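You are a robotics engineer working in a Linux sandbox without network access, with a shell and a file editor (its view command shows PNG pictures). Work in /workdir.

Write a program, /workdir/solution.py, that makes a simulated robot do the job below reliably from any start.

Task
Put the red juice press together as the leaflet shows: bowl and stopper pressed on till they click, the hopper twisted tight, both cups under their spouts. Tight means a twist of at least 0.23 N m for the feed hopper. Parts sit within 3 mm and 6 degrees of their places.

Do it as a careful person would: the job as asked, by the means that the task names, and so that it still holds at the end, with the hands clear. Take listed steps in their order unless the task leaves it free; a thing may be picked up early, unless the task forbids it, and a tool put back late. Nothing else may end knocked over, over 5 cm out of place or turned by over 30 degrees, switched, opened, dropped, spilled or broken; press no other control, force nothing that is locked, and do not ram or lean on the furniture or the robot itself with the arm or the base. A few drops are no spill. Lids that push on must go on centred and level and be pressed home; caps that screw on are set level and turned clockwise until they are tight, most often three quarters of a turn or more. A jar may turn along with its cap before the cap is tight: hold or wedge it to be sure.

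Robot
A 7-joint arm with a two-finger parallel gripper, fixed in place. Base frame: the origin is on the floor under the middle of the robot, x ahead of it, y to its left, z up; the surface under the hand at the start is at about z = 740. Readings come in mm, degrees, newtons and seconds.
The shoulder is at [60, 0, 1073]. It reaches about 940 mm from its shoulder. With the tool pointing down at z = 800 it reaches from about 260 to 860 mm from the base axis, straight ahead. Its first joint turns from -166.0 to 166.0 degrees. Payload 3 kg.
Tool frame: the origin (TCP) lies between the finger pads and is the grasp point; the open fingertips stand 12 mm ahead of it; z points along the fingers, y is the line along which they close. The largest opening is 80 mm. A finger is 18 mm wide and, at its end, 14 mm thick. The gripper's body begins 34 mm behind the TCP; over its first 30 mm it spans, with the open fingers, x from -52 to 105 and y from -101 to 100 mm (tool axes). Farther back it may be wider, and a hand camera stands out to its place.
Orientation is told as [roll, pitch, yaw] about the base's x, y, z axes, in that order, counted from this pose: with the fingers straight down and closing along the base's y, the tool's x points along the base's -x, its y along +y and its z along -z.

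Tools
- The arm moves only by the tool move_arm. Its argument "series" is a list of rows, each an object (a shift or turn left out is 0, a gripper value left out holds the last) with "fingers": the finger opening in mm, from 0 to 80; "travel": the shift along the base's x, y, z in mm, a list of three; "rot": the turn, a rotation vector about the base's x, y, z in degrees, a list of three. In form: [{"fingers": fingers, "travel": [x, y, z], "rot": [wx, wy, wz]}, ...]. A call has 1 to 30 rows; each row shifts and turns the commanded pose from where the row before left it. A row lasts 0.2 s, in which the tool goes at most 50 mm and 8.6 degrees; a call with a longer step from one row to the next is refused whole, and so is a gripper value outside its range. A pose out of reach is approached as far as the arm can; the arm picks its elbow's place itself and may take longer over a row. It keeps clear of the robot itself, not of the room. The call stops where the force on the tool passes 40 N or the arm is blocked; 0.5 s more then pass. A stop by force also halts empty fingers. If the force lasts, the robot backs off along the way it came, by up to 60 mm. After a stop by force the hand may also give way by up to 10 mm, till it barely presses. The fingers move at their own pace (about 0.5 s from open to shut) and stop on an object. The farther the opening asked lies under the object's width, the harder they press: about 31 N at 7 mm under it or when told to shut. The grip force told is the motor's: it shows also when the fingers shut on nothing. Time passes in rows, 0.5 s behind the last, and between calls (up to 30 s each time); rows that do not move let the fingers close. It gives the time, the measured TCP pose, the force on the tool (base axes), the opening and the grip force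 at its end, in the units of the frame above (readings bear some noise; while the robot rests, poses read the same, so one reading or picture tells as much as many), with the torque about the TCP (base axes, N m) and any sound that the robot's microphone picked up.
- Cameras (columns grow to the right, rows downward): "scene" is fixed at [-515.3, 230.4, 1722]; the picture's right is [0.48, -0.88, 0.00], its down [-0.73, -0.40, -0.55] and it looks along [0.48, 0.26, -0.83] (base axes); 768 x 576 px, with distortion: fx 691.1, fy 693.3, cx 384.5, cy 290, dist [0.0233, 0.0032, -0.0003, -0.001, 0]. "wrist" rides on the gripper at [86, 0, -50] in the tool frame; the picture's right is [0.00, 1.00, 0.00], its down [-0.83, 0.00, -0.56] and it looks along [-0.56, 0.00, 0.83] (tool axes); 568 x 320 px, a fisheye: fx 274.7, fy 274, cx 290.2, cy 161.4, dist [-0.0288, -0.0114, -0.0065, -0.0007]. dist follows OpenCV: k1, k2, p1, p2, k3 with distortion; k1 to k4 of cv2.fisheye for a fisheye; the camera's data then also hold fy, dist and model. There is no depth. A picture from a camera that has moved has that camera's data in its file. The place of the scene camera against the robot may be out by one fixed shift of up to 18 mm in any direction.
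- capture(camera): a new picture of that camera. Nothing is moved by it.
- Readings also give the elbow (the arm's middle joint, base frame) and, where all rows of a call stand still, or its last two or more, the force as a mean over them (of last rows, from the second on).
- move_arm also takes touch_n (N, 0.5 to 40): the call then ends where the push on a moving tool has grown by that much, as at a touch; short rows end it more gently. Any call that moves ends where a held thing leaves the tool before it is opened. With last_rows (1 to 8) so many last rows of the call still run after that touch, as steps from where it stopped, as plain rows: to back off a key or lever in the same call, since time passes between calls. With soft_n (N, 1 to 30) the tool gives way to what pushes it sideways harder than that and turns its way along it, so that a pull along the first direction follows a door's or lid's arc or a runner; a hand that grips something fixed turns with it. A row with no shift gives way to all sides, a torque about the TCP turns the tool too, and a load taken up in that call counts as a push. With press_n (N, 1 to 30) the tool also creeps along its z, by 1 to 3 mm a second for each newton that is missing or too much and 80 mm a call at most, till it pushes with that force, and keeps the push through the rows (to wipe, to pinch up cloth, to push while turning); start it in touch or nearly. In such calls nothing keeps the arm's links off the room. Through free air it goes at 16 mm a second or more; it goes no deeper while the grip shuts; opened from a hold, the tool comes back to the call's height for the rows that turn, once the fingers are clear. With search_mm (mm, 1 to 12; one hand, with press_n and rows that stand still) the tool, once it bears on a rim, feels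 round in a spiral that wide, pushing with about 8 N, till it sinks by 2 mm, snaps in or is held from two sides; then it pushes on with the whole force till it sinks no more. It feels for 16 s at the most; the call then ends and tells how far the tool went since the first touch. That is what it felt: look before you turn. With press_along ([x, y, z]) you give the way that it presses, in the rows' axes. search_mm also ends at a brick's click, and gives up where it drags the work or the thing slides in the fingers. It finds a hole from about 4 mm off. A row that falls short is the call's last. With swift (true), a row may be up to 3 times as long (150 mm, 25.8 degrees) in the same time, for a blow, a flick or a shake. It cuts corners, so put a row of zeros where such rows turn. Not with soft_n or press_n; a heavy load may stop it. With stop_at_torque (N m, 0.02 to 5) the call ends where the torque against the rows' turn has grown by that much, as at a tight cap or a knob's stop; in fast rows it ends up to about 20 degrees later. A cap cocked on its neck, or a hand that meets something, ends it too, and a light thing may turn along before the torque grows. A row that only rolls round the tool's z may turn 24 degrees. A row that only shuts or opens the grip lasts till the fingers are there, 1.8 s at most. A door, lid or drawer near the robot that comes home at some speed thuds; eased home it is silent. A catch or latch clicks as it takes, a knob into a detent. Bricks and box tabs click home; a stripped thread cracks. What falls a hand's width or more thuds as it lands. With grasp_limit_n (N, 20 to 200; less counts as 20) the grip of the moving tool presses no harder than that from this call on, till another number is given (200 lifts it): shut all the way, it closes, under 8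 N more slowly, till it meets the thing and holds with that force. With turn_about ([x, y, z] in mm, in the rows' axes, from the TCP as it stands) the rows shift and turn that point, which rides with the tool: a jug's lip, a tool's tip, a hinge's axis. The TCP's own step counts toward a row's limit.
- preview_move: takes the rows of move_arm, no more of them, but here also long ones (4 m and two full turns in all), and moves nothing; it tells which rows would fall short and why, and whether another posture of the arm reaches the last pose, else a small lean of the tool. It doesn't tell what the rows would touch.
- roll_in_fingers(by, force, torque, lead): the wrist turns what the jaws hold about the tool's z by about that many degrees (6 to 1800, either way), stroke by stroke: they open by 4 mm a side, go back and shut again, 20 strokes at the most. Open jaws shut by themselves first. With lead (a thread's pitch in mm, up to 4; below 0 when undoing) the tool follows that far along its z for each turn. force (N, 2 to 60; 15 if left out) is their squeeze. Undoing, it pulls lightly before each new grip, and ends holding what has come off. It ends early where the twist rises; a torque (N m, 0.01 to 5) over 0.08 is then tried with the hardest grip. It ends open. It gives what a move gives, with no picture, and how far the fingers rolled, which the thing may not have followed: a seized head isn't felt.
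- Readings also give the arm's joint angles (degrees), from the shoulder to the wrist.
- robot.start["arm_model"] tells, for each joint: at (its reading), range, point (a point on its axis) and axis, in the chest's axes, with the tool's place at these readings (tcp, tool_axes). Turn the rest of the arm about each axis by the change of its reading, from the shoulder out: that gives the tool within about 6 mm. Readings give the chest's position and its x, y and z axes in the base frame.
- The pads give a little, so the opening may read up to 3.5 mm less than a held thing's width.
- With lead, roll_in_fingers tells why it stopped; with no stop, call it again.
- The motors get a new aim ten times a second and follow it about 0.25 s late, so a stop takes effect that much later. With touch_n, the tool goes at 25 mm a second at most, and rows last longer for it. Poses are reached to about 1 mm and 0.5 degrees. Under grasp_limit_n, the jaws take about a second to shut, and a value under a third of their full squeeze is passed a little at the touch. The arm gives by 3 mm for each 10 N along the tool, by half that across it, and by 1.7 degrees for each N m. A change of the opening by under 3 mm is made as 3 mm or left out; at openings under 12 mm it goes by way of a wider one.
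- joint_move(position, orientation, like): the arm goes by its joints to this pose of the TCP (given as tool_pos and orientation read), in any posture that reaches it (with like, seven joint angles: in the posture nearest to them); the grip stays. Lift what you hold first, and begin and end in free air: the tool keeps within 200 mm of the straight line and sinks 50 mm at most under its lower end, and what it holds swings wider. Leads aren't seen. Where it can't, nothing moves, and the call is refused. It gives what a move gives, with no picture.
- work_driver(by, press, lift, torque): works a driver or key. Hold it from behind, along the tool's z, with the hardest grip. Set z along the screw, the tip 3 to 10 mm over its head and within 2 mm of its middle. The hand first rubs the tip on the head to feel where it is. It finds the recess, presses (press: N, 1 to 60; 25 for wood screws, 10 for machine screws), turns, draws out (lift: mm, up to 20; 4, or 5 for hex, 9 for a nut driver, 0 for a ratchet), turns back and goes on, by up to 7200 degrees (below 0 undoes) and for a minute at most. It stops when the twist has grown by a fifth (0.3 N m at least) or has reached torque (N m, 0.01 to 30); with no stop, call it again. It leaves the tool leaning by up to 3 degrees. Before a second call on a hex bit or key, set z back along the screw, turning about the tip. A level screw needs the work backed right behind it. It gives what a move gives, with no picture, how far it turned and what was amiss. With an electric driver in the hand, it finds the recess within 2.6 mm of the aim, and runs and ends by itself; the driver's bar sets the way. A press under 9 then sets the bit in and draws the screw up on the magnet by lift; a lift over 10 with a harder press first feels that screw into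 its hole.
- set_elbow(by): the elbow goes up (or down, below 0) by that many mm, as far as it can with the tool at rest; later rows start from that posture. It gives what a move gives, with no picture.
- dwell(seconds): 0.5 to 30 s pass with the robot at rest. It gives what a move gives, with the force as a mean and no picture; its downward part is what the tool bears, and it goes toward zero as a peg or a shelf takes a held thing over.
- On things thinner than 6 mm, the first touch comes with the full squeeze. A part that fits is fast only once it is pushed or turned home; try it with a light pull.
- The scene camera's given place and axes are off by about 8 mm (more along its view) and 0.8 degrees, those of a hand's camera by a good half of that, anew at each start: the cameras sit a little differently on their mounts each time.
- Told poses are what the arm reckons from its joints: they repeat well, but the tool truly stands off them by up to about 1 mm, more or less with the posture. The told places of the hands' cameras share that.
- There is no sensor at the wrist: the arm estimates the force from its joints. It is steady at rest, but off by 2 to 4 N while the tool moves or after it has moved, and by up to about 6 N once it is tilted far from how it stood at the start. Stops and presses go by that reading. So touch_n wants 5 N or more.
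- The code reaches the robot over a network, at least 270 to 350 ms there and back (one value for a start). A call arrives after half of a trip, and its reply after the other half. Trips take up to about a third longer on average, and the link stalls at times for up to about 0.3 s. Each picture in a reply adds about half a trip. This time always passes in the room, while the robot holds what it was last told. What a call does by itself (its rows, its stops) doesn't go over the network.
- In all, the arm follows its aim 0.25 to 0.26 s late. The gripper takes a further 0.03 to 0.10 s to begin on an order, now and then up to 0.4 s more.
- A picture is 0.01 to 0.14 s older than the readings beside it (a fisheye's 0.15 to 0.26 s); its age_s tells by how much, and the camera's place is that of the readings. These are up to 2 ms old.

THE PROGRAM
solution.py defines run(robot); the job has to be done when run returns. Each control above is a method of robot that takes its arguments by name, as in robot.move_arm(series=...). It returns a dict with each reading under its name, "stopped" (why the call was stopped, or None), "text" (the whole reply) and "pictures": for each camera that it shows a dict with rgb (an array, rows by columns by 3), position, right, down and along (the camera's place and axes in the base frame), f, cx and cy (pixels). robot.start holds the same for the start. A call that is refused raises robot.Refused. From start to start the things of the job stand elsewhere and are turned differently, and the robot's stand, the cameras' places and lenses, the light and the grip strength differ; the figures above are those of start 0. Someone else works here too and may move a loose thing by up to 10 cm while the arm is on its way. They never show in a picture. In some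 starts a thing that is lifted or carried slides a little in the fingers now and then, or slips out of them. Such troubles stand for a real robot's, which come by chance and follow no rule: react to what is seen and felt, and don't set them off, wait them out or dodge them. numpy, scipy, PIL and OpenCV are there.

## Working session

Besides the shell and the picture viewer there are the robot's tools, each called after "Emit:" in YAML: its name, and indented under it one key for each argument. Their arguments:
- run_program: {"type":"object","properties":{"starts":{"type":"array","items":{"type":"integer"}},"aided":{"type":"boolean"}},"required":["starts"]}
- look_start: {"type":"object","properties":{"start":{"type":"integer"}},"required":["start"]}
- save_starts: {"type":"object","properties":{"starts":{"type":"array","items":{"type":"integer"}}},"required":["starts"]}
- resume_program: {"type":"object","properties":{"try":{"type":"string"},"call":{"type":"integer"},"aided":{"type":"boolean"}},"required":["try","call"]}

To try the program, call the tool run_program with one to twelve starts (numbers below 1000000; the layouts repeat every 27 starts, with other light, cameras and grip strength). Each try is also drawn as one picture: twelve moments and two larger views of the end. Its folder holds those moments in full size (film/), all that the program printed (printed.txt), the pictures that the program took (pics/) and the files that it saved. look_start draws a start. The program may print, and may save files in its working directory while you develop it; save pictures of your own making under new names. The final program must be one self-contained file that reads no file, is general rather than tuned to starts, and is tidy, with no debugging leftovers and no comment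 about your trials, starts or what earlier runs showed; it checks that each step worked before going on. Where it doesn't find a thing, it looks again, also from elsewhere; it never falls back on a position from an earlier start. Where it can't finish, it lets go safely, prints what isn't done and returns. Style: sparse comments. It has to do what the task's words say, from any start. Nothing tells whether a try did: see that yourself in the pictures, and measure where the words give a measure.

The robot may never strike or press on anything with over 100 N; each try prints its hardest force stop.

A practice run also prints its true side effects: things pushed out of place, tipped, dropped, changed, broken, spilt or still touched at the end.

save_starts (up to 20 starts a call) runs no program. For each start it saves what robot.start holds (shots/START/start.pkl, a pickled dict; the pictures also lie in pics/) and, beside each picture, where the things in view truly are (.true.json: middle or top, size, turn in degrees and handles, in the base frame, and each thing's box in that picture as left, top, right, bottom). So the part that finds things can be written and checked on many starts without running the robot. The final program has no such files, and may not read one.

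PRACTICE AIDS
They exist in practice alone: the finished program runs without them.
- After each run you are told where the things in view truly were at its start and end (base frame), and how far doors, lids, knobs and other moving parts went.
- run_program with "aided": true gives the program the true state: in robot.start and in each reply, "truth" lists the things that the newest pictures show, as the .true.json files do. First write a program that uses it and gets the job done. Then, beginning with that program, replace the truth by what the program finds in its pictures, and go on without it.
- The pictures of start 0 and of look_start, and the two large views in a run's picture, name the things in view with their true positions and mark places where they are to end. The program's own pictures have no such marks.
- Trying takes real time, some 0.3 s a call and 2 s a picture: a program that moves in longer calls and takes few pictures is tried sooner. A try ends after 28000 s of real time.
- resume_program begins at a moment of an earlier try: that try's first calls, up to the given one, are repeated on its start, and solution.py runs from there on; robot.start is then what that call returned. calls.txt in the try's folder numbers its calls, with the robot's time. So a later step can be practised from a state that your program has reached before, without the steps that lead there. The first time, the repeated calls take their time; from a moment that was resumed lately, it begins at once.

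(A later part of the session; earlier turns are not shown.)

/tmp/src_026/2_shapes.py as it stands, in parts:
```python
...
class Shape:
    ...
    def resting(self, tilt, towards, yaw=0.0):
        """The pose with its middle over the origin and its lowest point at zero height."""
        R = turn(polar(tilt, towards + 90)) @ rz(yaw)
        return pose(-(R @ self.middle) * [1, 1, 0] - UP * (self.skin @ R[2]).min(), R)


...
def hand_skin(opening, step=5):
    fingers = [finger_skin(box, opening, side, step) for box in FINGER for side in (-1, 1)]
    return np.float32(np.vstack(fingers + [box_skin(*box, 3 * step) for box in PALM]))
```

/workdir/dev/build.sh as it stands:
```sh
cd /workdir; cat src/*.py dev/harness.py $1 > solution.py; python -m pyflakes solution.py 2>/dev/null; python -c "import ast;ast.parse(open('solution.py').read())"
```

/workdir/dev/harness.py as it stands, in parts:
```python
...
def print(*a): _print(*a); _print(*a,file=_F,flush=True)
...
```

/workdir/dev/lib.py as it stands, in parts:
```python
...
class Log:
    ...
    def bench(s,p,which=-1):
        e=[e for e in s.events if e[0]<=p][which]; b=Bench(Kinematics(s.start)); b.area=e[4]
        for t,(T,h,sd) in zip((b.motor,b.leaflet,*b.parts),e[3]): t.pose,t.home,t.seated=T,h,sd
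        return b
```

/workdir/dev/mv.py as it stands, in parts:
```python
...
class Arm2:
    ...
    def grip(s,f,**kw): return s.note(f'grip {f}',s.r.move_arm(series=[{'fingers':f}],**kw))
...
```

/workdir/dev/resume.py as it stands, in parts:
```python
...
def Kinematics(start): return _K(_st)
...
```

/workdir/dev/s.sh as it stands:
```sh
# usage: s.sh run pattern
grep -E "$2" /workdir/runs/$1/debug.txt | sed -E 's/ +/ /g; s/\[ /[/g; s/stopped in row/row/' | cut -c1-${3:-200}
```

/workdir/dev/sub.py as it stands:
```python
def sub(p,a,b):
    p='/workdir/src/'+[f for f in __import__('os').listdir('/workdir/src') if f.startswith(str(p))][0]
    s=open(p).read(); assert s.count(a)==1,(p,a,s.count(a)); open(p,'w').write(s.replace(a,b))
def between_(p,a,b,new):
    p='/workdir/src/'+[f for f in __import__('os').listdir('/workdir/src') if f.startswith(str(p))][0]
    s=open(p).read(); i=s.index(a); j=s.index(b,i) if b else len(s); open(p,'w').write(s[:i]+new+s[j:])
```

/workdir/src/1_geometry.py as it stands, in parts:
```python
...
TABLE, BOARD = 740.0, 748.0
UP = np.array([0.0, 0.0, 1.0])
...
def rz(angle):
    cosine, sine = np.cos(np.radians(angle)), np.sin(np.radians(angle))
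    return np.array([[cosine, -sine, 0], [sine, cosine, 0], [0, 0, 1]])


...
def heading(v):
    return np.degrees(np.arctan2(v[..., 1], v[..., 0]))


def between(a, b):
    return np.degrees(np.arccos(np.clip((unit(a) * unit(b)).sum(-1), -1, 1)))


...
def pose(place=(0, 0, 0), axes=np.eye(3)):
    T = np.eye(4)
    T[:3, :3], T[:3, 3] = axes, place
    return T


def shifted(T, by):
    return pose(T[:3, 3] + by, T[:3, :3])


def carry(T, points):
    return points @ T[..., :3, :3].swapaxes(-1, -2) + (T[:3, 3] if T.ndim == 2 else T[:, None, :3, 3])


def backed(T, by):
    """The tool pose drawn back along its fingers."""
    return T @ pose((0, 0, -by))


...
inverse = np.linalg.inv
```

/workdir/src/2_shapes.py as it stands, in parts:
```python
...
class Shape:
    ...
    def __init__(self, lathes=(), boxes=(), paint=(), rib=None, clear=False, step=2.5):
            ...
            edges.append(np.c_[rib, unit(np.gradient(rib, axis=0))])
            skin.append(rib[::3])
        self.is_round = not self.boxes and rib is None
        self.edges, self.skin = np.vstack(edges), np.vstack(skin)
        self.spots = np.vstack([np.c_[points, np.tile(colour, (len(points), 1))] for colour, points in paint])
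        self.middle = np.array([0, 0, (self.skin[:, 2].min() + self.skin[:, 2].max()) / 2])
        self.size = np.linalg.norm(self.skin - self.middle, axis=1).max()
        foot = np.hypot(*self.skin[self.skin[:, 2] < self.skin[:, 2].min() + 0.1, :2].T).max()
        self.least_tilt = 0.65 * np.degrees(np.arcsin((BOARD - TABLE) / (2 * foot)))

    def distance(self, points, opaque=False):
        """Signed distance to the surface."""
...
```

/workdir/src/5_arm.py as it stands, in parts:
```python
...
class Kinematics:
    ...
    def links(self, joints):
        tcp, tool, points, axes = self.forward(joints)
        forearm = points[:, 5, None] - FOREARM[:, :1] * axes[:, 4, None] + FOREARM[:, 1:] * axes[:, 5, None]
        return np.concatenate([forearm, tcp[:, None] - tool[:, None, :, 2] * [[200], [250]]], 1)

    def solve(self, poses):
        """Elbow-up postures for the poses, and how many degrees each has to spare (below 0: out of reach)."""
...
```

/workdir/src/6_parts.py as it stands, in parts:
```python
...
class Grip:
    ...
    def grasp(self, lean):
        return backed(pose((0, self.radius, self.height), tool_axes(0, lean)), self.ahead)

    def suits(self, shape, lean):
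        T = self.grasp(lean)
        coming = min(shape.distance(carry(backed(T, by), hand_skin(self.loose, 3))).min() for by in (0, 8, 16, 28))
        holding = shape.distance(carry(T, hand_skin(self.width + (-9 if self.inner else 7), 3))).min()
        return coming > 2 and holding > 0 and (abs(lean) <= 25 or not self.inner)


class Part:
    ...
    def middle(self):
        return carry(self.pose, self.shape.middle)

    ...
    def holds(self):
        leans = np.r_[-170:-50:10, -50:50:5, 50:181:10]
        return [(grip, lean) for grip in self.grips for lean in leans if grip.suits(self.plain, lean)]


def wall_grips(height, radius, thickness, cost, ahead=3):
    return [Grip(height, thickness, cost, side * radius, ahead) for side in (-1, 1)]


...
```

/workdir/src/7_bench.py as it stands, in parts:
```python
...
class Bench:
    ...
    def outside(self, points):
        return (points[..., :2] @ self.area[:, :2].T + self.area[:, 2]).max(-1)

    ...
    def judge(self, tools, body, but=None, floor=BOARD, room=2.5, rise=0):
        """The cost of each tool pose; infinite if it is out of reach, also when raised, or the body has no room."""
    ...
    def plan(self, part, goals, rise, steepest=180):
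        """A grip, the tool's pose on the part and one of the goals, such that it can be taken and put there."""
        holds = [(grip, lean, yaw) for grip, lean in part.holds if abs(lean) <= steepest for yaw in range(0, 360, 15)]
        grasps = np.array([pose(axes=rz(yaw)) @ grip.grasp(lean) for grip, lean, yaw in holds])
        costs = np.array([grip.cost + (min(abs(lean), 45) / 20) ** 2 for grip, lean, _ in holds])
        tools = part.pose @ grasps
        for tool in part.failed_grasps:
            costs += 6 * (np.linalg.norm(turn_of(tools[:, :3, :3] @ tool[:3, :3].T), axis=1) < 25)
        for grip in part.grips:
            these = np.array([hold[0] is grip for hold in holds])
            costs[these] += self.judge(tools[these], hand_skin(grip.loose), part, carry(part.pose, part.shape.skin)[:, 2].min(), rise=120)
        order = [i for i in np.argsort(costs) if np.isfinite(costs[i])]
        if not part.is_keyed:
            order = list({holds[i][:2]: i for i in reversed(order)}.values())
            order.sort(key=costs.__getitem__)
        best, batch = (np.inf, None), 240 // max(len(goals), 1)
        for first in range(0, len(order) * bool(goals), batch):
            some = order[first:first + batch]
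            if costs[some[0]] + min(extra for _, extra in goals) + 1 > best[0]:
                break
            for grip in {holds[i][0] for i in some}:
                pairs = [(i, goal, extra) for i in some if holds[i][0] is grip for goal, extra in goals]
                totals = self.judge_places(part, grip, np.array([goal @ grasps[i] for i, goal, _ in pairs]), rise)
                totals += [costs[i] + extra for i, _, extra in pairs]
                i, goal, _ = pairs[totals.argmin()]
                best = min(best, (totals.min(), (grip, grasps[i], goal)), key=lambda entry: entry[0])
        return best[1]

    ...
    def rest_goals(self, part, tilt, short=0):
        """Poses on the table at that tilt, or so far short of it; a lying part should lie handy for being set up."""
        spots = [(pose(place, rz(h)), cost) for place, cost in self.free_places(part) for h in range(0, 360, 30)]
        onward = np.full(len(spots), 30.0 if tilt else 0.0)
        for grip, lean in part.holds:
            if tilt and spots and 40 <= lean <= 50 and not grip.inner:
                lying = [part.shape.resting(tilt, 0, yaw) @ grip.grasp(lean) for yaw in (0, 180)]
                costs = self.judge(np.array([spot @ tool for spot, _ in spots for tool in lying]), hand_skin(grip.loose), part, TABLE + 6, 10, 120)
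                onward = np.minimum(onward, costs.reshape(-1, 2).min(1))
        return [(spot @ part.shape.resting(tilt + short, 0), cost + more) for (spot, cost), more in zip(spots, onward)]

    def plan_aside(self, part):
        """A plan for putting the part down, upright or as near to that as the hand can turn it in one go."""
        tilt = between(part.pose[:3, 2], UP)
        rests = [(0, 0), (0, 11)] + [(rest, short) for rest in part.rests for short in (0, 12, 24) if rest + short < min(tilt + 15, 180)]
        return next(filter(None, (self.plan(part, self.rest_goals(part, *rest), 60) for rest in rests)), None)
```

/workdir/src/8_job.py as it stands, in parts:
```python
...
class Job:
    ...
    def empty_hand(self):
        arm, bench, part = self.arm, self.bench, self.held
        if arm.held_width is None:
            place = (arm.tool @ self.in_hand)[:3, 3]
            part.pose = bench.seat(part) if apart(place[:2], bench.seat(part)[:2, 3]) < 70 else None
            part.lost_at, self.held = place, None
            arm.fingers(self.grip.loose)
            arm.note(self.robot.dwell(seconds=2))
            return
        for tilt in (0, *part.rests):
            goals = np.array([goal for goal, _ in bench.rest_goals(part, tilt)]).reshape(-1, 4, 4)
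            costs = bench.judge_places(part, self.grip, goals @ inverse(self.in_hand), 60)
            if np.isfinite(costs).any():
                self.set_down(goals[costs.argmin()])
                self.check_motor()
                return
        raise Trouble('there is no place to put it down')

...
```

```bash
cd /workdir && cat dev/lib.py | head -60; cat > dev/t25.py <<'EOF'
exec(open('/workdir/dev/lib.py').read())
L=Log('035_start54')
name='stopper'; k=8
es=[e for e in L.events if e[1][:2]==['locate',name]]
b=L.bench(es[0][0]-1); part=b.parts[k]
print([(g.height,g.ahead,l) for g,l in part.holds])
c=carry(es[0][1][2],part.shape.middle)
for rest in (90,180):
    part.pose=shifted(part.shape.resting(rest,30),[*c[:2],BOARD])
    floor=carry(part.pose, part.shape.skin)[:, 2].min()
    print('floor',floor, part.pose[:3,3])
    for g,l in part.holds:
        tools=np.array([part.pose@pose(axes=rz(y))@g.grasp(l) for y in range(0,360,15)])
        cost=b.judge(tools,hand_skin(g.loose),part,floor,rise=120)
        low=(tools[:,2,3]+(tools[:,2,:3]@hand_skin(g.loose).T).min(1))-floor
        lean=between(tools[:,:3,2],-UP)
        if lean.min()<52: print(rest,g.height,g.ahead,l,np.isfinite(cost).sum(),lean.min().round(),low[lean<52].max().round(1))
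EOF
python dev/t25.py
```

```text
import glob,pickle,sys,time,os
_src=''.join(open(f).read() for f in sorted(glob.glob('/workdir/src/*.py')))
exec(compile(_src,'solution','exec'))
def debug(*a): pass
np.set_printoptions(suppress=True,precision=2,linewidth=200)
NAMES={'juicer motor':MOTOR,'juice cup':JUICE_CUP,'pulp cup':PULP_CUP,'juicing bowl':BOWL,'wiper cage':CAGE,'strainer basket':STRAINER,'auger':AUGER,'feed hopper':HOPPER,'pusher':PUSHER,'spout stopper':STOPPER,'juicer leaflet':LEAFLET}
def tpose(t):
    R=rz(t['yaw']); c=np.array(t['centre']); off={'juicer motor':[0,27,0],'juicing bowl':[0,11,0]}.get(t['name'],[0,0,0])
    c=c+R@off; c[2]=t['foot_top_z'][0]; return pose(c,R)
def loadlog(f,mount=None):
    log,st=pickle.load(open(f,'rb')); mount=np.zeros(6) if mount is None else mount; truth={}
    for l in log: truth.update({t['name']:t for t in l[2]})
    return [(l[0],View(l[1],mount,l[3],l[4])) for l in log if l[1]['model']=='fisheye'],truth,mount,st
def draw(v,items,k=2,gain=1.3):
    im=np.clip(v.lens['rgb'][...,::-1]*gain*(0.6+0.4*v.free[...,None]),0,255).astype(np.uint8); im=cv2.resize(im,None,fx=k,fy=k,interpolation=cv2.INTER_CUBIC)
    for sh,T,*col in items:
        p,_=sh.outline(carry(inverse(T),v.place))
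        for u in v.project(carry(T,p)): cv2.circle(im,tuple(int(a) for a in np.round(((u+.5)*k-.5)*8)),6,col[0] if col else (255,0,255),-1,cv2.LINE_AA,3)
    return np.ascontiguousarray(im[::-1,::-1])
def sheet(ims,cols,out='/workdir/dev/a.png'):
    ims=list(ims)
    while len(ims)%cols: ims.append(ims[0]*0)
    cv2.imwrite(out,np.vstack([np.hstack(ims[i:i+cols]) for i in range(0,len(ims),cols)]))

class Log:
    def __init__(s,run):
        s.log,s.events,s.mount,s.start=pickle.load(open(f'/workdir/runs/{run}/log2.pkl','rb'))
    def view(s,p):
        l=s.log[p-1]; return View(dict(l[1],rgb=cv2.imdecode(l[1]['rgb'],1)),s.mount,l[3],l[4])
    def truth(s,p):
        t={}
        for l in s.log[:p]: t.update({x['name']:x for x in l[2]})
        return t
    def bench(s,p,which=-1):
        e=[e for e in s.events if e[0]<=p][which]; b=Bench(Kinematics(s.start)); b.area=e[4]
        for t,(T,h,sd) in zip((b.motor,b.leaflet,*b.parts),e[3]): t.pose,t.home,t.seated=T,h,sd
        return b
[(19, 3.5, np.int64(-170)), (19, 3.5, np.int64(-160)), (19, 3.5, np.int64(-150)), (19, 3.5, np.int64(-140)), (19, 3.5, np.int64(-130)), (19, 3.5, np.int64(-120)), (19, 3.5, np.int64(-110)), (19, 3.5, np.int64(-100)), (19, 3.5, np.int64(-90)), (19, 3.5, np.int64(-80)), (19, 3.5, np.int64(-70)), (19, 3.5, np.int64(-60)), (19, 3.5, np.int64(-50)), (19, 3.5, np.int64(-45)), (19, 3.5, np.int64(-40)), (19, 3.5, np.int64(-35)), (19, 3.5, np.int64(-30)), (19, 3.5, np.int64(-25)), (19, 3.5, np.int64(-20)), (19, 3.5, np.int64(-15)), (19, 3.5, np.int64(-10)), (19, 3.5, np.int64(-5)), (19, 3.5, np.int64(0)), (19, 3.5, np.int64(5)), (19, 3.5, np.int64(10)), (19, 3.5, np.int64(15)), (19, 3.5, np.int64(20)), (19, 3.5, np.int64(25)), (19, 3.5, np.int64(30)), (19, 3.5, np.int64(35)), (19, 3.5, np.int64(40)),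 (19, 3.5, np.int64(45)), (19, 3.5, np.int64(50)), (19, 3.5, np.int64(60)), (19, 3.5, np.int64(70)), (19, 3.5, np.int64(80)), (19, 3.5, np.int64(90)), (19, 3.5, np.int64(100)), (19, 3.5, np.int64(110)), (19, 3.5, np.int64(120)), (19, 3.5, np.int64(130)), (19, 3.5, np.int64(140)), (19, 3.5, np.int64(150)), (19, 3.5, np.int64(160)), (19, 3.5, np.int64(170)), (19, 3.5, np.int64(180)), (19, 6, np.int64(-170)), (19, 6, np.int64(-160)), (19, 6, np.int64(-150)), (19, 6, np.int64(-140)), (19, 6, np.int64(-130)), (19, 6, np.int64(-120)), (19, 6, np.int64(-110)), (19, 6, np.int64(-100)), (19, 6, np.int64(-90)), (19, 6, np.int64(-80)), (19, 6, np.int64(-70)), (19, 6, np.int64(-60)), (19, 6, np.int64(-50)), (19, 6, np.int64(-45)), (19, 6, np.int64(-40)), (19, 6, np.int64(-35)), (19, 6, np.int64(-30)), (19, 6, np.int64(-25)), (19, 6, np.int64(-20)), (19, 6, np.int64(-15)), (19, 6, np.int64(-10)), (19, 6, np.int64(-5)), (19, 6, np.int64(0)), (19, 6, np.int64(5)), (19, 6, np.int64(10)), (19, 6, np.int64(15)), (19, 6, np.int64(20)), (19, 6, np.int64(25)), (19, 6, np.int64(30)), (19, 6, np.int64(35)), (19, 6, np.int64(40)), (19, 6, np.int64(45)), (19, 6, np.int64(50)), (19, 6, np.int64(60)), (19, 6, np.int64(70)), (19, 6, np.int64(80)), (19, 6, np.int64(90)), (19, 6, np.int64(100)), (19, 6, np.int64(110)), (19, 6, np.int64(120)), (19, 6, np.int64(130)), (19, 6, np.int64(140)), (19, 6, np.int64(150)), (19, 6, np.int64(160)), (19, 6, np.int64(170)), (19, 6, np.int64(180)), (12.5, 10.5, np.int64(-170)), (12.5, 10.5, np.int64(-160)), (12.5, 10.5, np.int64(-150)), (12.5, 10.5, np.int64(-140)), (12.5, 10.5, np.int64(-130)), (12.5, 10.5, np.int64(-120)), (12.5, 10.5, np.int64(-110)), (12.5, 10.5, np.int64(-100)), (12.5, 10.5, np.int64(-90)), (12.5, 10.5, np.int64(-80)), (12.5, 10.5, np.int64(-70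)), (12.5, 10.5, np.int64(-60)), (12.5, 10.5, np.int64(-50)), (12.5, 10.5, np.int64(-45)), (12.5, 10.5, np.int64(-40)), (12.5, 10.5, np.int64(-35)), (12.5, 10.5, np.int64(-30)), (12.5, 10.5, np.int64(-25)), (12.5, 10.5, np.int64(-20)), (12.5, 10.5, np.int64(-15)), (12.5, 10.5, np.int64(-10)), (12.5, 10.5, np.int64(-5)), (12.5, 10.5, np.int64(0)), (12.5, 10.5, np.int64(5)), (12.5, 10.5, np.int64(10)), (12.5, 10.5, np.int64(15)), (12.5, 10.5, np.int64(20)), (12.5, 10.5, np.int64(25)), (12.5, 10.5, np.int64(30)), (12.5, 10.5, np.int64(35)), (12.5, 10.5, np.int64(40)), (12.5, 10.5, np.int64(45)), (12.5, 10.5, np.int64(50)), (12.5, 10.5, np.int64(60)), (12.5, 10.5, np.int64(70)), (12.5, 10.5, np.int64(80)), (12.5, 10.5, np.int64(90)), (12.5, 10.5, np.int64(100)), (12.5, 10.5, np.int64(110)), (12.5, 10.5, np.int64(120)), (12.5, 10.5, np.int64(130)), (12.5, 10.5, np.int64(140)), (12.5, 10.5, np.int64(150)), (12.5, 10.5, np.int64(160)), (12.5, 10.5, np.int64(170)), (12.5, 10.5, np.int64(180))]
floor 748.0 [-119.58  528.5   757.4 ]
90 19 3.5 -140 0 50.0 -3.0
90 19 3.5 -130 0 40.0 -2.9
90 19 3.5 -120 0 30.0 -2.5
90 19 3.5 -110 0 20.0 -1.7
90 19 3.5 -100 0 10.0 -0.5
90 19 3.5 -90 0 0.0 0.9
90 19 3.5 -80 0 10.0 -0.5
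90 19 3.5 -70 0 20.0 -1.7
90 19 3.5 -60 0 30.0 -2.5
90 19 3.5 -50 0 40.0 -20.6
90 19 3.5 -45 0 45.0 -30.6
90 19 3.5 -40 0 50.0 -40.2
90 19 3.5 40 0 50.0 -3.0
90 19 3.5 45 0 45.0 -3.0
90 19 3.5 50 0 40.0 -2.9
90 19 3.5 60 0 30.0 -2.5
90 19 3.5 70 0 20.0 -1.7
90 19 3.5 80 0 10.0 -0.5
90 19 3.5 90 0 0.0 0.9
90 19 3.5 100 0 10.0 -0.5
90 19 3.5 110 0 20.0 -1.7
90 19 3.5 120 0 30.0 -2.5
90 19 3.5 130 0 40.0 -20.6
90 19 3.5 140 0 50.0 -40.2
90 19 6 -140 0 50.0 -1.4
90 19 6 -130 0 40.0 -1.0
90 19 6 -120 0 30.0 -0.3
90 19 6 -110 0 20.0 0.7
90 19 6 -100 1 10.0 1.9
90 19 6 -90 1 0.0 3.4
90 19 6 -80 1 10.0 1.9
90 19 6 -70 0 20.0 0.7
90 19 6 -60 0 30.0 -0.3
90 19 6 -50 0 40.0 -18.7
90 19 6 -45 0 45.0 -28.8
90 19 6 -40 0 50.0 -38.6
90 19 6 40 0 50.0 -1.4
90 19 6 45 0 45.0 -1.2
90 19 6 50 0 40.0 -1.0
90 19 6 60 0 30.0 -0.3
90 19 6 70 0 20.0 0.7
90 19 6 80 0 10.0 1.9
90 19 6 90 1 0.0 3.4
90 19 6 100 1 10.0 1.9
90 19 6 110 0 20.0 0.7
90 19 6 120 0 30.0 -0.3
90 19 6 130 0 40.0 -18.7
90 19 6 140 0 50.0 -38.6
90 12.5 10.5 -140 1 50.0 1.5
90 12.5 10.5 -130 1 40.0 2.5
90 12.5 10.5 -120 1 30.0 3.6
90 12.5 10.5 -110 1 20.0 4.9
90 12.5 10.5 -100 1 10.0 6.4
90 12.5 10.5 -90 1 0.0 7.9
90 12.5 10.5 -80 1 10.0 6.4
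90 12.5 10.5 -70 0 20.0 4.9
90 12.5 10.5 -60 0 30.0 3.6
90 12.5 10.5 -50 0 40.0 -15.2
90 12.5 10.5 -45 0 45.0 -25.6
90 12.5 10.5 -40 0 50.0 -35.7
90 12.5 10.5 40 0 50.0 1.5
90 12.5 10.5 45 0 45.0 2.0
90 12.5 10.5 50 0 40.0 2.5
90 12.5 10.5 60 0 30.0 3.6
90 12.5 10.5 70 0 20.0 4.9
90 12.5 10.5 80 0 10.0 6.4
90 12.5 10.5 90 1 0.0 7.9
90 12.5 10.5 100 1 10.0 6.4
90 12.5 10.5 110 1 20.0 4.9
90 12.5 10.5 120 0 30.0 3.6
90 12.5 10.5 130 0 40.0 -15.2
90 12.5 10.5 140 0 50.0 -35.7
floor 748.0 [-110.05  534.    770.  ]
180 19 3.5 -170 0 10.0 -6.9
180 19 3.5 -160 0 20.0 -8.1
180 19 3.5 -150 0 30.0 -8.9
180 19 3.5 -140 0 40.0 -27.0
180 19 3.5 -130 0 50.0 -46.6
180 19 3.5 130 0 50.0 -9.4
180 19 3.5 140 0 40.0 -9.3
180 19 3.5 150 0 30.0 -8.9
180 19 3.5 160 0 20.0 -8.1
180 19 3.5 170 0 10.0 -6.9
180 19 3.5 180 0 0.0 -5.5
180 19 6 -170 0 10.0 -4.5
180 19 6 -160 0 20.0 -5.7
180 19 6 -150 0 30.0 -6.7
180 19 6 -140 0 40.0 -25.1
180 19 6 -130 0 50.0 -45.0
180 19 6 130 0 50.0 -7.8
180 19 6 140 0 40.0 -7.4
180 19 6 150 0 30.0 -6.7
180 19 6 160 0 20.0 -5.7
180 19 6 170 0 10.0 -4.5
180 19 6 180 0 0.0 -3.0
180 12.5 10.5 -170 14 10.0 6.5
180 12.5 10.5 -160 7 20.0 5.0
180 12.5 10.5 -150 5 30.0 3.7
180 12.5 10.5 -140 0 40.0 -15.1
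180 12.5 10.5 -130 0 50.0 -35.6
180 12.5 10.5 130 8 50.0 1.6
180 12.5 10.5 140 11 40.0 2.6
180 12.5 10.5 150 11 30.0 3.7
180 12.5 10.5 160 11 20.0 5.0
180 12.5 10.5 170 16 10.0 6.5
180 12.5 10.5 180 21 0.0 8.0
```

```bash
cd /workdir && cat > /tmp/e1.py <<'EOF'
exec(open('/workdir/dev/sub.py').read())
sub(6, '''        return [(grip, lean) for grip in self.grips for lean in leans if grip.suits(self.plain, lean)]
''', '''        return [(grip, lean) for grip in self.grips for lean in leans if grip.suits(self.plain, lean)]

    def spin_for(self, grasp):
        """The turn round its own axis, if that is free, which brings the pads onto the y axis of a goal."""
        return pose(axes=rz(0 if self.is_keyed else 90 - heading(grasp[:3, 1])))
''')
sub(7, '''                pairs = [(i, goal, extra) for i in some if holds[i][0] is grip for goal, extra in goals]
''', '''                spins = {i: part.spin_for(grasps[i]) for i in some if holds[i][0] is grip}
                pairs = [(i, goal @ spin, extra) for i, spin in spins.items() for goal, extra in goals]
''')
sub(7, '''        return [(spot @ part.shape.resting(tilt + short, 0), cost + more) for (spot, cost), more in zip(spots, onward)]
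''', '''        stances = [part.shape.resting(tilt + short, 0, yaw) for yaw in ((0, 180) if tilt + short else (0,))]
        return [(spot @ stance, cost + more) for (spot, cost), more in zip(spots, onward) for stance in stances]
''')
sub(8, '''            goals = np.array([goal for goal, _ in bench.rest_goals(part, tilt)]).reshape(-1, 4, 4)
''', '''            goals = np.array([goal for goal, _ in bench.rest_goals(part, tilt)]).reshape(-1, 4, 4) @ part.spin_for(inverse(self.in_hand))
''')
EOF
python /tmp/e1.py && python dev/t24.py 1 stopper 035_start71 035_start54 035_start56 026_start1 026_start3 026_start4
```

```text
035_start71 stopper 90 r 715 h -146 90(g12,11>10) 11(g12,50>29) DIRECT 4s
035_start71 stopper 180 r 715 h 12 102(g12,50>28) 11(g12,50>29) DIRECT 5s
035_start54 stopper 90 r 560 h -50 90(g12,7>0) 11(g12,50>29) DIRECT 3s
035_start54 stopper 180 r 560 h -120 102(g12,30>48) 11(g12,45>34) DIRECT 4s
035_start56 stopper 90 r 756 h 40 90(g12,7>0) 11(g12,50>29) 0(g19,0>0) 0(g19,0>0) 0(g19,0>0) 8s
035_start56 stopper 180 r 756 h 80 102(g12,30>48) 11(g12,45>34) 0(g19,0>0) 0(g19,0>0) 0(g19,0>0) 9s
026_start1 stopper 90 r 665 h -121 90(g12,10>10) 11(g12,30>49) DIRECT 3s
026_start1 stopper 180 r 665 h 89 102(g12,50>28) 11(g12,45>34) DIRECT 4s
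026_start3 stopper 90 r 746 h 116 11(g12,30>49) DIRECT 2s
026_start3 stopper 180 r 746 h -72 102(g12,30>48) 11(g12,45>34) DIRECT 3s
026_start4 stopper 90 r 644 h -77 11(g12,30>49) DIRECT 2s
026_start4 stopper 180 r 644 h -154 102(g12,30>48) 11(g12,30>49) DIRECT 4s
```

```bash
cd /workdir && cat > /tmp/e1.py <<'EOF'
exec(open('/workdir/dev/sub.py').read())
sub(7, '''        holds = [(grip, lean, yaw) for grip, lean in part.holds if abs(lean) <= steepest for yaw in range(0, 360, 15)]
''', '''        yaws = heading(part.pose[2, :3]) + np.arange(0, 360, 15)
        holds = [(grip, lean, yaw) for grip, lean in part.holds if abs(lean) <= steepest for yaw in yaws]
''')
EOF
python /tmp/e1.py && python dev/t24.py 2 "stopper,juice cup,pusher,auger,hopper,wiper cage,strainer,bowl" 035_start71 035_start54 026_start1
```

```text
035_start71 juice cup 88 r 483 h 112 0(g57,48>40) DIRECT 2s
035_start71 juice cup 180 r 483 h 126 88(g10,50>42) 0(g57,38>50) DIRECT 3s
035_start71 bowl 90 r 795 h -52 STUCK 1s
035_start71 bowl 180 r 795 h 48 STUCK 1s
035_start71 wiper cage 90 r 667 h -143 0(g63,42>50) DIRECT 1s
035_start71 wiper cage 180 r 667 h -97 90(g3,50>40) 0(g63,40>50) DIRECT 3s
035_start71 strainer 79 r 657 h 145 0(g69,32>50) DIRECT 1s
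035_start71 strainer 180 r 657 h 97 79(g12,50>51) 0(g69,44>35) DIRECT 3s
035_start71 auger 70 r 518 h 160 0(g67,35>45) DIRECT 1s
035_start71 auger 90 r 518 h -62 0(g67,50>40) DIRECT 1s
035_start71 auger 116 r 518 h -97 70(g67,26>20) 0(g67,20>50) DIRECT 2s
035_start71 hopper 118 r 803 h 121 118(g54,28>28) 118(g54,28>28) 118(g54,28>28) 118(g54,28>28) 118(g54,28>28) 2s
035_start71 pusher 80 r 679 h -148 0(g74,42>40) DIRECT 1s
035_start71 pusher 130 r 679 h -63 80(g73,40>10) DIRECT 2s
035_start71 pusher 180 r 679 h -152 80(g8,50>50) DIRECT 2s
035_start71 stopper 90 r 715 h -103 90(g19,10>10) 11(g12,50>29) DIRECT 4s
035_start71 stopper 180 r 715 h 18 102(g12,50>28) 11(g12,50>29) DIRECT 4s
035_start54 juice cup 88 r 377 h 132 88(g57,19>12) 0(g57,38>50) DIRECT 3s
035_start54 juice cup 180 r 377 h 27 88(g10,50>42) 88(g10,15>2) 0(g57,48>40) DIRECT 4s
035_start54 bowl 90 r 716 h -54 STUCK 0s
035_start54 bowl 180 r 716 h 3 STUCK 1s
035_start54 wiper cage 90 r 494 h 60 0(g63,40>50) DIRECT 1s
035_start54 wiper cage 180 r 494 h -164 90(g3,50>40) 0(g63,52>40) DIRECT 3s
035_start54 strainer 79 r 604 h -125 0(g69,39>40) DIRECT 1s
035_start54 strainer 180 r 604 h 70 79(g12,50>51) 0(g69,44>35) DIRECT 2s
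035_start54 auger 70 r 468 h -79 DIRECT 0s
035_start54 auger 90 r 468 h 117 70(g22,0>20) DIRECT 1s
035_start54 auger 116 r 468 h -162 70(g22,15>40) DIRECT 1s
035_start54 hopper 118 r 736 h -15 STUCK 0s
035_start54 pusher 80 r 558 h -24 DIRECT 0s
035_start54 pusher 130 r 558 h 11 80(g73,40>10) DIRECT 1s
035_start54 pusher 180 r 558 h -104 80(g8,50>50) 0(g74,30>50) DIRECT 2s
035_start54 stopper 90 r 560 h 143 90(g19,0>0) 11(g12,50>29) DIRECT 3s
035_start54 stopper 180 r 560 h -156 102(g12,30>48) 11(g12,45>34) DIRECT 4s
026_start1 juice cup 88 r 489 h 152 88(g49,19>12) 0(g57,38>50) DIRECT 3s
026_start1 juice cup 180 r 489 h 66 88(g10,50>42) 0(g57,38>50) DIRECT 3s
026_start1 bowl 90 r 746 h 111 0(g75,45>45) DIRECT 1s
026_start1 bowl 180 r 746 h 138 STUCK 1s
026_start1 wiper cage 90 r 610 h -135 0(g63,42>50) DIRECT 1s
026_start1 wiper cage 180 r 610 h 72 90(g3,40>50) 0(g63,40>50) DIRECT 3s
026_start1 strainer 79 r 514 h -48 0(g69,44>35) DIRECT 2s
026_start1 strainer 180 r 514 h -148 79(g12,50>51) 0(g69,44>35) DIRECT 2s
026_start1 auger 70 r 545 h -88 DIRECT 0s
026_start1 auger 90 r 545 h 152 11(g22,33>49) DIRECT 1s
026_start1 auger 116 r 545 h -137 70(g67,6>40) DIRECT 1s
026_start1 hopper 118 r 725 h 108 118(g54,28>28) 118(g54,28>28) 118(g54,28>28) 118(g54,28>28) 118(g54,28>28) 2s
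026_start1 pusher 80 r 656 h 158 80(g73,18>10) DIRECT 1s
026_start1 pusher 130 r 656 h 48 80(g8,24>30) DIRECT 1s
026_start1 pusher 180 r 656 h 6 80(g8,50>50) DIRECT 1s
026_start1 stopper 90 r 665 h -45 90(g12,30>30) 11(g12,30>49) DIRECT 3s
026_start1 stopper 180 r 665 h -166 102(g12,50>28) 11(g12,45>34) DIRECT 4s
```

```bash
cd /workdir && cat > /tmp/e1.py <<'EOF'
exec(open('/workdir/dev/sub.py').read())
sub(2, '''        self.least_tilt = 0.65 * np.degrees(np.arcsin((BOARD - TABLE) / (2 * foot)))
''', '''        self.least_tilt = 0.65 * np.degrees(np.arcsin((BOARD - TABLE) / (2 * foot)))
        self.safe_tilt = 0.48 * np.degrees(np.arctan2(foot, self.middle[2]))
''')
sub(7, '''        rests = [(0, 0), (0, 11)] + [(rest, short) for rest in part.rests for short in (0, 12, 24) if rest + short < min(tilt + 15, 180)]
''', '''        rests = [(0, share * part.shape.safe_tilt) for share in (0, 0.5, 1)]
        rests += [(rest, short) for rest in part.rests for short in (0, 12, 24) if rest + short < min(tilt + 15, 180)]
''')
EOF
python /tmp/e1.py && python dev/t24.py 2 "stopper,hopper" 035_start71 035_start54 026_start1 026_start3; python dev/mkresume.py 035_start71 "verify pusher" 0; sh dev/build.sh dev/resume.py
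```

```text
035_start71 hopper 118 r 803 h 161 28(g54,41>52) DIRECT 1s
035_start71 stopper 90 r 715 h 137 STUCK 1s
035_start71 stopper 180 r 715 h -37 102(g12,50>28) 6(g12,50>34) DIRECT 5s
035_start54 hopper 118 r 736 h -20 STUCK 1s
035_start54 stopper 90 r 560 h 114 6(g12,50>34) DIRECT 2s
035_start54 stopper 180 r 560 h 161 102(g12,30>48) 6(g12,50>34) DIRECT 5s
026_start1 hopper 118 r 725 h 53 28(g54,41>52) DIRECT 1s
026_start1 stopper 90 r 665 h -39 STUCK 1s
026_start1 stopper 180 r 665 h 41 102(g12,50>28) 6(g12,50>34) DIRECT 5s
026_start3 hopper 118 r 716 h -152 118(g70,31>28) 28(g54,48>42) DIRECT 1s
026_start3 stopper 90 r 746 h 120 6(g12,50>34) DIRECT 2s
026_start3 stopper 180 r 746 h -28 102(g12,30>48) 6(g12,50>34) DIRECT 4s
  [379 p88 672s c73] verify pusher <[ 457.  -391.3  926.3] [ -0.2  -0.1 136.2] err[-0.1 -0.4 -1.7] t
```

```bash
cd /workdir && cat > dev/t25.py <<'EOF'
exec(open('/workdir/dev/lib.py').read())
L=Log('026_start1')
name='stopper'; k=8
es=[e for e in L.events if e[1][:2]==['locate',name]]
b=L.bench(es[0][0]-1); part=b.parts[k]
c=carry(es[0][1][2],part.shape.middle)
for h in range(0,360,30):
    part.pose=shifted(part.shape.resting(90,h+heading(c)),[*c[:2],BOARD])
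    floor=carry(part.pose, part.shape.skin)[:, 2].min()
    out=[]
    for g,l in part.holds:
        tools=np.array([part.pose@pose(axes=rz(y))@g.grasp(l) for y in heading(part.pose[2,:3])+np.array([0,180])])
        cost=b.judge(tools,hand_skin(g.loose),part,floor,rise=120)
        if np.isfinite(cost).any(): out.append(f'{g.height:.0f}/{l}')
    pl=b.plan_aside(part)
    print(h,out, pl and round(between(pl[2][:3,2],UP)))
EOF
python dev/t25.py
```

```text
0 [] None
30 ['12/-70', '12/-60', '12/60', '12/70'] 11
60 ['19/80', '19/90', '12/-100', '12/40', '12/45', '12/50', '12/60', '12/70', '12/80'] 6
90 ['19/-90', '19/-80', '12/-90', '12/-80', '12/40', '12/45', '12/50', '12/60', '12/70'] 6
120 ['19/-90', '19/-80', '12/-80', '12/-70', '12/-60', '12/40', '12/45', '12/50', '12/60', '12/70', '12/80'] 6
150 [] None
180 [] None
210 ['12/-120', '12/120'] 90
240 ['12/-140', '12/-130', '12/-120', '12/-110', '12/-100', '12/80'] 90
270 ['19/100', '12/-140', '12/-130', '12/-120', '12/-110', '12/90', '12/100'] 90
300 ['12/-140', '12/-130', '12/-120', '12/-110', '12/-100', '12/100', '12/110', '12/120'] 90
330 [] None
```

Emit:
resume_program:
  try: "035_start71"
  call: 379
  aided: true

```text
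start 71: the program ran to its end; ended at 1017 s after 189 calls; force stops 0; side effects: none; picture: runs/041_start71/film.png
truly, at the start (base frame, mm): juicer motor middle [476.0, -371.0, 804.0], turned 136.0 degrees; juice cup middle [514.0, -168.0, 784.0], turned -49.0 degrees; pulp cup middle [222.0, -373.0, 781.0], turned -57.0 degrees; wiper cage middle [727.0, -10.0, 781.0], turned 174.0 degrees; strainer basket middle [151.0, -651.0, 785.0], turned -157.0 degrees; auger middle [264.0, -476.0, 784.0], turned -3.0 degrees; pusher middle [400.0, -587.0, 788.0], turned -71.0 degrees; juicing bowl middle [816.0, -209.0, 789.0], turned -122.0 degrees; feed hopper middle [330.0, -757.0, 785.0], turned 27.0 degrees; spout stopper middle [668.0, -377.0, 751.0], turned -163.0 degrees; white draining board middle [251.0, -605.0, 744.0], turned -136.0 degrees
truly, at the end (base frame, mm): juicer motor middle [476.0, -371.0, 804.0], turned 136.0 degrees; juice cup middle [563.0, -379.0, 788.0], turned -62.0 degrees; pulp cup middle [464.0, -285.0, 788.0], turned 65.0 degrees; pusher middle [457.0, -391.0, 968.0], turned 156.0 degrees; juicing bowl middle [465.0, -382.0, 879.0], turned 136.0 degrees; feed hopper middle [457.0, -391.0, 949.0], turned -61.0 degrees; spout stopper middle [537.0, -382.0, 868.0], turned -157.0 degrees; teal draining board middle [689.0, -173.0, 744.0], turned -128.0 degrees; juicer leaflet middle [868.0, -505.0, 873.0], turned -127.0 degrees
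stopper: the grasp did not take
stopper: the grasp did not take
stopper: the arm was stopped on its way
stopper: the arm was stopped on its way
stopper: the arm was stopped on its way
The juice press is assembled.
```

```bash
cd /workdir && sh dev/s.sh 041_start71 "." 210 | head -90
```

```text
 ELBOW [-46.2, 38.6, 16.6, 95.1, -13.9, 48.4, 8.3] 7
 ELBOW [-48.0, 42.4, 22.0, 91.1, -37.5, 47.6, -94.8] 11
 [12 p3 688s c2] locate stopper <[667.1 -377.4 761.3] [-0. 0. 0.] err[-0.9 -0.4 -0.7] tilt 180/180> 0.80
 [12 p3 688s c5] plan 12.50 0.00 130.00 <[668.8 -369.6 755.6] [77.7 -48.9 10.6]> <[148.2 -650.9 768. ] [30. 14. -24.2]>
 [17 p4 700s c5] aim [-0.17 0.77 -0.15] [0.04 0.05 0.14]
 [17 p4 700s c5] before grasp stopper <[666.7 -377.9 761.4] [-0. 0. 0.] err[-1.3 -0.9 -0.6] tilt 180/180> 0.57 0.42 [-0.36 -0.41 0.05]
 [17 p4 700s c5] grasp stopper <[667. -377.6 761.4] [-0. -0. 0.] err[-1. -0.6 -0.6] tilt 180/180>
 [19 p4 705s c5] gripped 37.80 [-1.6 -0.4 -0.3]
stopper: the grasp did not take
 [31 p7 720s c7] locate stopper <[666.9 -377.2 761.4] [0. -0. -0.] err[-1.1 -0.2 -0.6] tilt 180/180> 0.78
 [31 p7 720s c9] plan 12.50 0.00 130.00 <[672.7 -371.6 755.7] [44. -34.7 36. ]> <[148.2 -650.9 768. ] [30. 14. -24.2]>
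 [37 p8 736s c10] aim [0.16 0.7 -0.09] [0.04 0.03 0.24]
 [37 p8 736s c10] before grasp stopper <[666.8 -377.2 761.5] [0. -0. -0.] err[-1.2 -0.2 -0.5] tilt 180/180> 0.54 0.42 [-0.11 -0.03 0.05]
 [37 p8 736s c10] grasp stopper <[666.9 -377.2 761.5] [0. -0. -0.] err[-1.1 -0.2 -0.5] tilt 180/180>
 [39 p8 741s c10] gripped 37.80 [-1.5 -0.7 -0.5]
stopper: the grasp did not take
 [51 p11 757s c12] locate stopper <[666.9 -377.2 761.4] [-0. -0. -0.] err[-1.1 -0.2 -0.6] tilt 180/180> 0.87
 [51 p11 757s c15] plan 12.50 0.00 150.00 <[668.9 -372.3 758. ] [-112.7 -27.7 11.6]> <[157.6 -649.2 765.7] [-0. 0. 48.]>
 ELBOW [-9.1, 42.7, -18.5, 88.1, -22.3, 52.5, 103.6] 55
 [57 p12 772s c15] aim [-0.38 0.55 -0.34] [-0.14 0.1 -0.17]
 [57 p12 772s c15] before grasp stopper <[667.2 -377.4 760.9] [-0. -0. -0.] err[-0.8 -0.4 -1.1] tilt 180/180> 0.52 0.37 [0.37 -0.19 -0.49]
 [57 p12 772s c15] grasp stopper <[667. -377.3 761.1] [-0. -0. -0.] err[-1. -0.3 -0.9] tilt 180/180>
 [61 p12 779s c15] gripped 16.40 [-1.3 0.7 -1. ]
 [62 p13 779s c15] as seen stopper <[667.4 -376.6 759.5] [-0.2 0. -0.2] err[-0.5 0.4 -2.5] tilt 180/180> 0.37 [0.69 0.12 1.52]
 [68 p14 796s c16] inspect stopper <[162.4 -649. 791. ] [112.7 -0.1 78.1] err[-1.3 0. 0.7] tilt 102/102> 0.37 0.42 [-0.02 0.1 3.37]
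 [70 p14 801s c16] lowered 0.91 [0. 1.1 0.8] True
 ELBOW [-66.8, 29.9, -13.7, 106.7, 9.7, 44.5, 56.4] 82
 [83 p17 819s c18] locate stopper <[165.2 -647.7 756.4] [2.4 -4. 84.7] err[-0.7 -0.3 -1.6] tilt 95/90> 0.42
 [83 p17 819s c18] plan 12.50 0.00 45.00 <[144.7 -648.7 762. ] [-177.3 2.4 -50.1]> <[258.4 -475.4 769.9] [0. 0. -33.7]>
 STOP row 8: the arm was blocked; the commanded pose is now the measured one 86
stopper: the arm was stopped on its way
 [95 p20 838s c21] locate stopper <[165.4 -647.9 756.2] [2.2 -3.5 87.3] err[-0.6 -0.4 -1.4] tilt 93/90> 0.43
 [95 p20 838s c21] plan 12.50 0.00 45.00 <[145.1 -648.7 762.6] [-177.7 1.9 -47.6]> <[258.4 -475.4 769.9] [-0. -0. -33.7]>
 STOP row 30: the arm was blocked; the commanded pose is now the measured one 98
stopper: the arm was stopped on its way
 [107 p23 861s c23] locate stopper <[165.3 -648.3 755.9] [1.5 -2.4 87.4] err[-0.7 -0.6 -1.6] tilt 93/90> 0.41
 [107 p23 861s c24] plan 12.50 0.00 45.00 <[145. -648.9 762.4] [-178.4 1.3 -47.6]> <[258.4 -475.4 769.9] [0. 0. -33.7]>
 STOP row 30: the arm was blocked (hand on something outside); the commanded pose is 110
stopper: the arm was stopped on its way
 [119 p26 887s c26] locate stopper <[165.1 -648.1 756. ] [1.6 -2.5 87.9] err[-0.8 -0.4 -1.4] tilt 92/90> 0.41
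 [119 p26 887s c27] plan 12.50 0.00 60.00 <[147.1 -648.6 764.4] [1.6 0.9 -32.1]> <[256.3 -475.4 768.1] [180. -0. -48.7]>
 ELBOW [-106.3, 33.4, 17.2, 102.3, 29.6, 51.3, -113.5] 123
 [125 p27 900s c27] aim [-0.93 -0.18 -0.35] [-0.2 -0.06 -0.12]
 [125 p27 900s c27] before grasp stopper <[167.2 -648. 756.2] [1.6 -2.5 87.9] err[1.2 -0.3 -1.2] tilt 92/90> 0.72 0.33 [2.09 0.11 0.21]
 [125 p27 900s c27] grasp stopper <[165.3 -648.1 756.2] [1.1 -1.8 89.1] err[-0.7 -0.3 -0.9] tilt 91/90>
 [129 p27 906s c27] gripped 17.10 [-0.4 1. 0.9]
 [130 p28 906s c27] as seen stopper <[164.7 -649. 756.9] [1.2 -1.6 89.2] err[-1.3 -0.2 -1.2] tilt 91/90> 0.65 [-1.17 0.21 -0.63]
 [136 p29 923s c28] inspect stopper <[261. -475.7 777.6] [17.8 -0.4 178.7] err[1.2 0.2 0.4] tilt 11/10> 0.68 0.71 [-0.17 -0.06 -0.59]
 [138 p29 927s c28] lowered 0.28 [0.3 1. 2.6] True
 [150 p32 944s c30] locate stopper <[259.8 -475.5 746.9] [-0. 0. 0.] err[-1.2 0.5 -1.1] tilt 0/0> 0.67
 [150 p32 944s c32] plan 19 0.00 15.00 <[258.9 -475.8 769.2] [18.1 4.7 -14.3]> <[536.6 -382.3 877.6] [166.2 3.6 14.6]>
 [155 p33 955s c32] aim [-0.76 0.12 0.18] [-0.17 0.14 0.3 ]
 [155 p33 955s c32] before grasp stopper <[259.9 -475.5 746.5] [-0. 0. 0.] err[-1.1 0.5 -1.5] tilt 0/0> 0.67 0.39 [0.13 -0.04 -0.33]
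 [155 p33 955s c32] grasp stopper <[259.8 -475.5 746.7] [0. -0. 0.] err[-1.2 0.5 -1.3] tilt 0/0>
 [159 p33 962s c32] gripped 17.10 [0.4 0.7 0.7]
 [160 p34 962s c32] as seen stopper <[260.8 -474.6 746.3] [-0.1 -0. -0.4] err[-0.2 0.4 -1.7] tilt 0/0> 0.54 [-1.29 0.08 0.15]
 ELBOW [-66.0, 23.1, 36.0, 86.7, -17.7, 89.2, -193.8] 165
 [167 p35 981s c33] inspect stopper <[536.2 -381.5 887.9] [-0.5 0.1 148.2] err[-0.9 -0.5 -2.1] tilt 0/0> 0.52 0.52 [-0.07 0.02 0.01]
 [167 p35 981s c33] motor <[456. -391. 738.4] [0. -0. 136.2] err[-1.3 -0.5 -1.6] tilt 0/0 yaw 0.2> 0.37 [-0.21 -0.22 0.1 ]
 [169 p35 985s c33] lowered 0.77 [-0.8 0.9 1.2] True
 HEARD snap 173
 [173 p35 990s c33] pressed -1.30 [-6.5 2.9 23.3] True
 [174 p35 992s c33] inserted stopper <[536.2 -381.8 854.8] [-0.3 -0. 148.2] err[-0.8 0.2 -2.2] tilt 0/0> -0.43
 [188 p38 1014s c34] check motor <[455.9 -390.9 738.2] [0. -0. 136.3] err[-1.4 -0.4 -1.8] tilt 0/0 yaw 0.3> 0.45
 [188 p38 1014s c34] on press stopper <[535.6 -382.1 854.6] [-0.1 -0.1 136.3] err[-1.4 -0.1 -2.4] tilt 0/0> 0.60 0.51
 [188 p38 1014s c34] on press stopper <[535.2 -382.7 854.6] [0.6 2.7 136.2] err[-1.5 -0.3 -2.5] tilt 2/0> 0.58 0.35
 [188 p38 1014s c34] verify stopper <[535.6 -382.1 854.6] [-0.1 -0.1 136.3] err[-1.4 -0.1 -2.4] tilt 0/0> 0.51 True
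The juice press is assembled.
```

View /workdir/runs/041_start71/film.png

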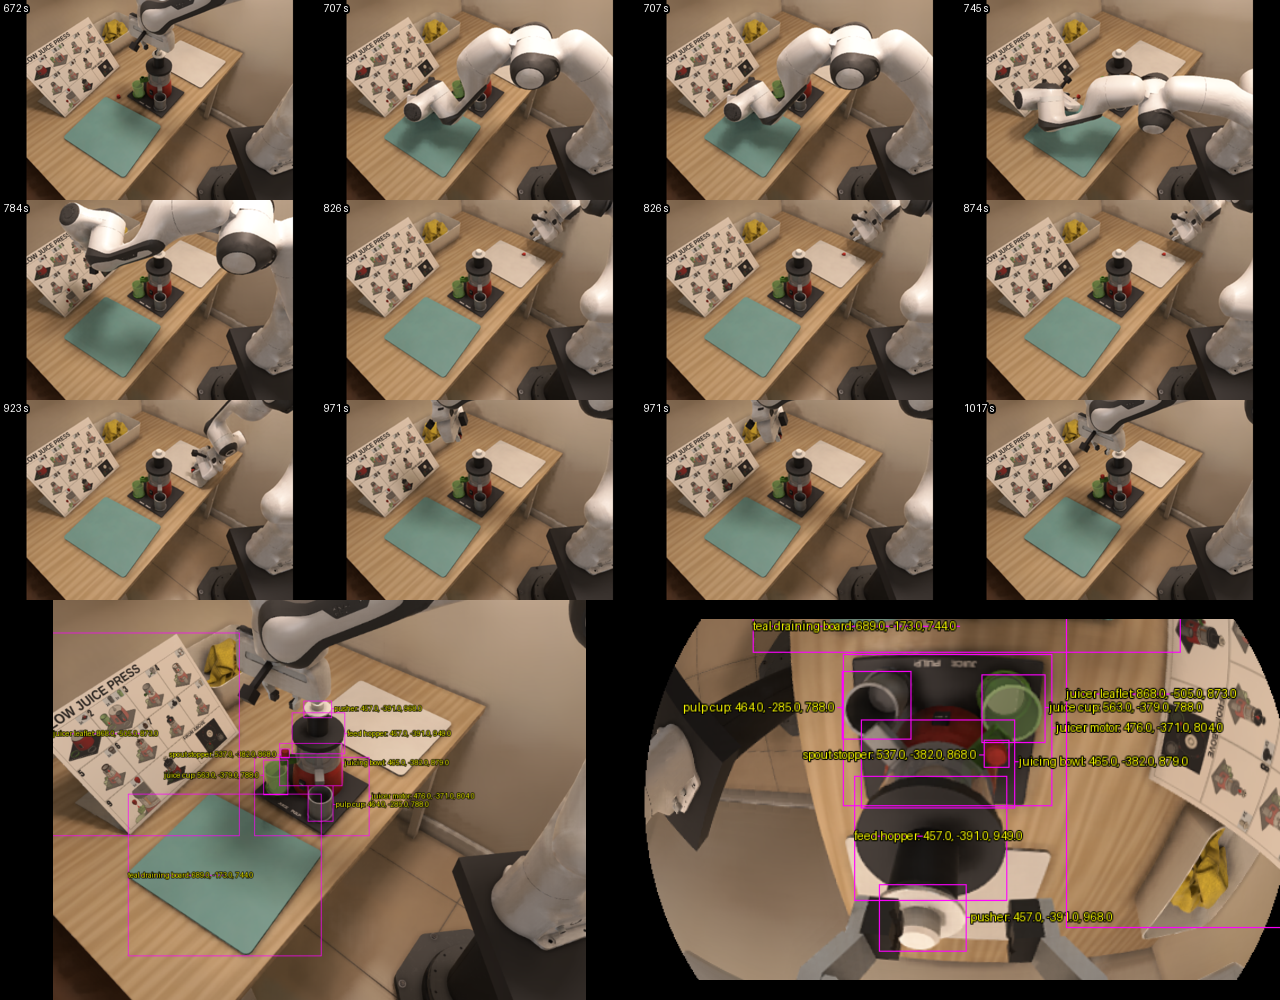

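```bash
cd /workdir && ls runs/041_start71 runs/041_start71/film; sed -n '463,467p;476,478p;488,490p' runs/041_start71/calls.txt | cut -c1-400
```

```text
runs/041_start71:
calls.txt
debug.txt
film
film.png
log2.pkl
pics
printed.txt
solution.py

runs/041_start71/film:
00_672s.png
01_707s.png
02_707s.png
03_745s.png
04_784s.png
05_826s.png
06_826s.png
07_874s.png
08_923s.png
09_971s.png
10_971s.png
11_1017s.png
463 822.4 s move_arm
464 822.9 s preview_move
465 825.4 s move_arm
466 826.0 s preview_move
467 829.0 s move_arm
476 842.6 s preview_move
477 849.7 s move_arm
478 850.2 s preview_move
488 865.7 s preview_move
489 873.8 s move_arm
490 874.3 s preview_move
```

```bash
cd /workdir && cat > dev/t26.py <<'EOF'
exec(open('/workdir/dev/lib.py').read())
for run in sys.argv[1:]:
    try: L=Log(run)
    except Exception as e: print(run,'no log'); continue
    out=[]
    for e in L.events:
        if e[1][0]!='plan': continue
        b=Bench(Kinematics(L.start)); b.area=e[4]
        for T in e[1][4:6]:
            T=backed(T,45); j,_=b.kinematics.solve(T[None])
            out.append(f"{b.outside(carry(T,hand_skin(60))).max():.0f}/{b.outside(b.kinematics.links(j)).max()+55:.0f}")
    print(run,*out[::2]); print('     place',*out[1::2])
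EOF
python dev/t26.py 041_start71 035_start71 035_start54 035_start56 026_start1 026_start3 026_start4 026_start5 026_start7
```

```text
041_start71 55/-13 106/66 83/5 219/287 214/278 214/277 179/215 13/3
     place 181/187 181/187 62/17 51/87 51/87 51/87 83/146 33/22
035_start71 -58/15 3/-4 86/40 104/150 73/45 -28/-18 91/40 42/-10 129/118 138/126 40/42 -75/-87 -38/-88 -29/-17
     place 28/-21 -119/-56 -47/-104 -109/-96 -98/-95 -49/-98 -63/-85 -69/-72 33/22 33/22 42/44 -71/-17 -45/-89 -48/-79
035_start54 57/98 85/56 91/114 64/140 53/50 -55/-31 -56/-32 105/76 -2/-51 54/29 27/-16
     place -90/-63 -86/-104 -4/-61 -3/-55 -3/-54 -5/-55 -9/-55 -46/-67 -32/-53 -78/-34 -78/-34
035_start56 18/52 -98/-67 20/-29 99/128 89/62 34/-18 64/18 49/19 22/9 -94/-64 -97/-63 -98/-64 -98/-64 -98/-64 -98/-64 -95/-64 -98/-64 -98/-64 -98/-64 -98/-64 -98/-63 -96/-64 -98/-64 -98/-63 -98/-64
     place 62/-37 -36/-91 -2/-59 15/-28 17/-26 4/-49 17/-26 -22/-66 -91/-63 -94/-63 -98/-63 -98/-63 -98/-63 -98/-63 -98/-63 -94/-63 -98/-63 -98/-63 -98/-63 -98/-63 -98/-63 -95/-63 -98/-63 -98/-63 -98/-63Traceback (most recent call last):
  File "/workdir/dev/t26.py", line 10, in <module>
    T=backed(T,45); j,_=b.kinematics.solve(T[None])
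  File "solution", line 86, in backed
ValueError: matmul: Input operand 0 does not have enough dimensions (has 0, gufunc core with signature (n?,k),(k,m?)->(n?,m?) requires 1)
```

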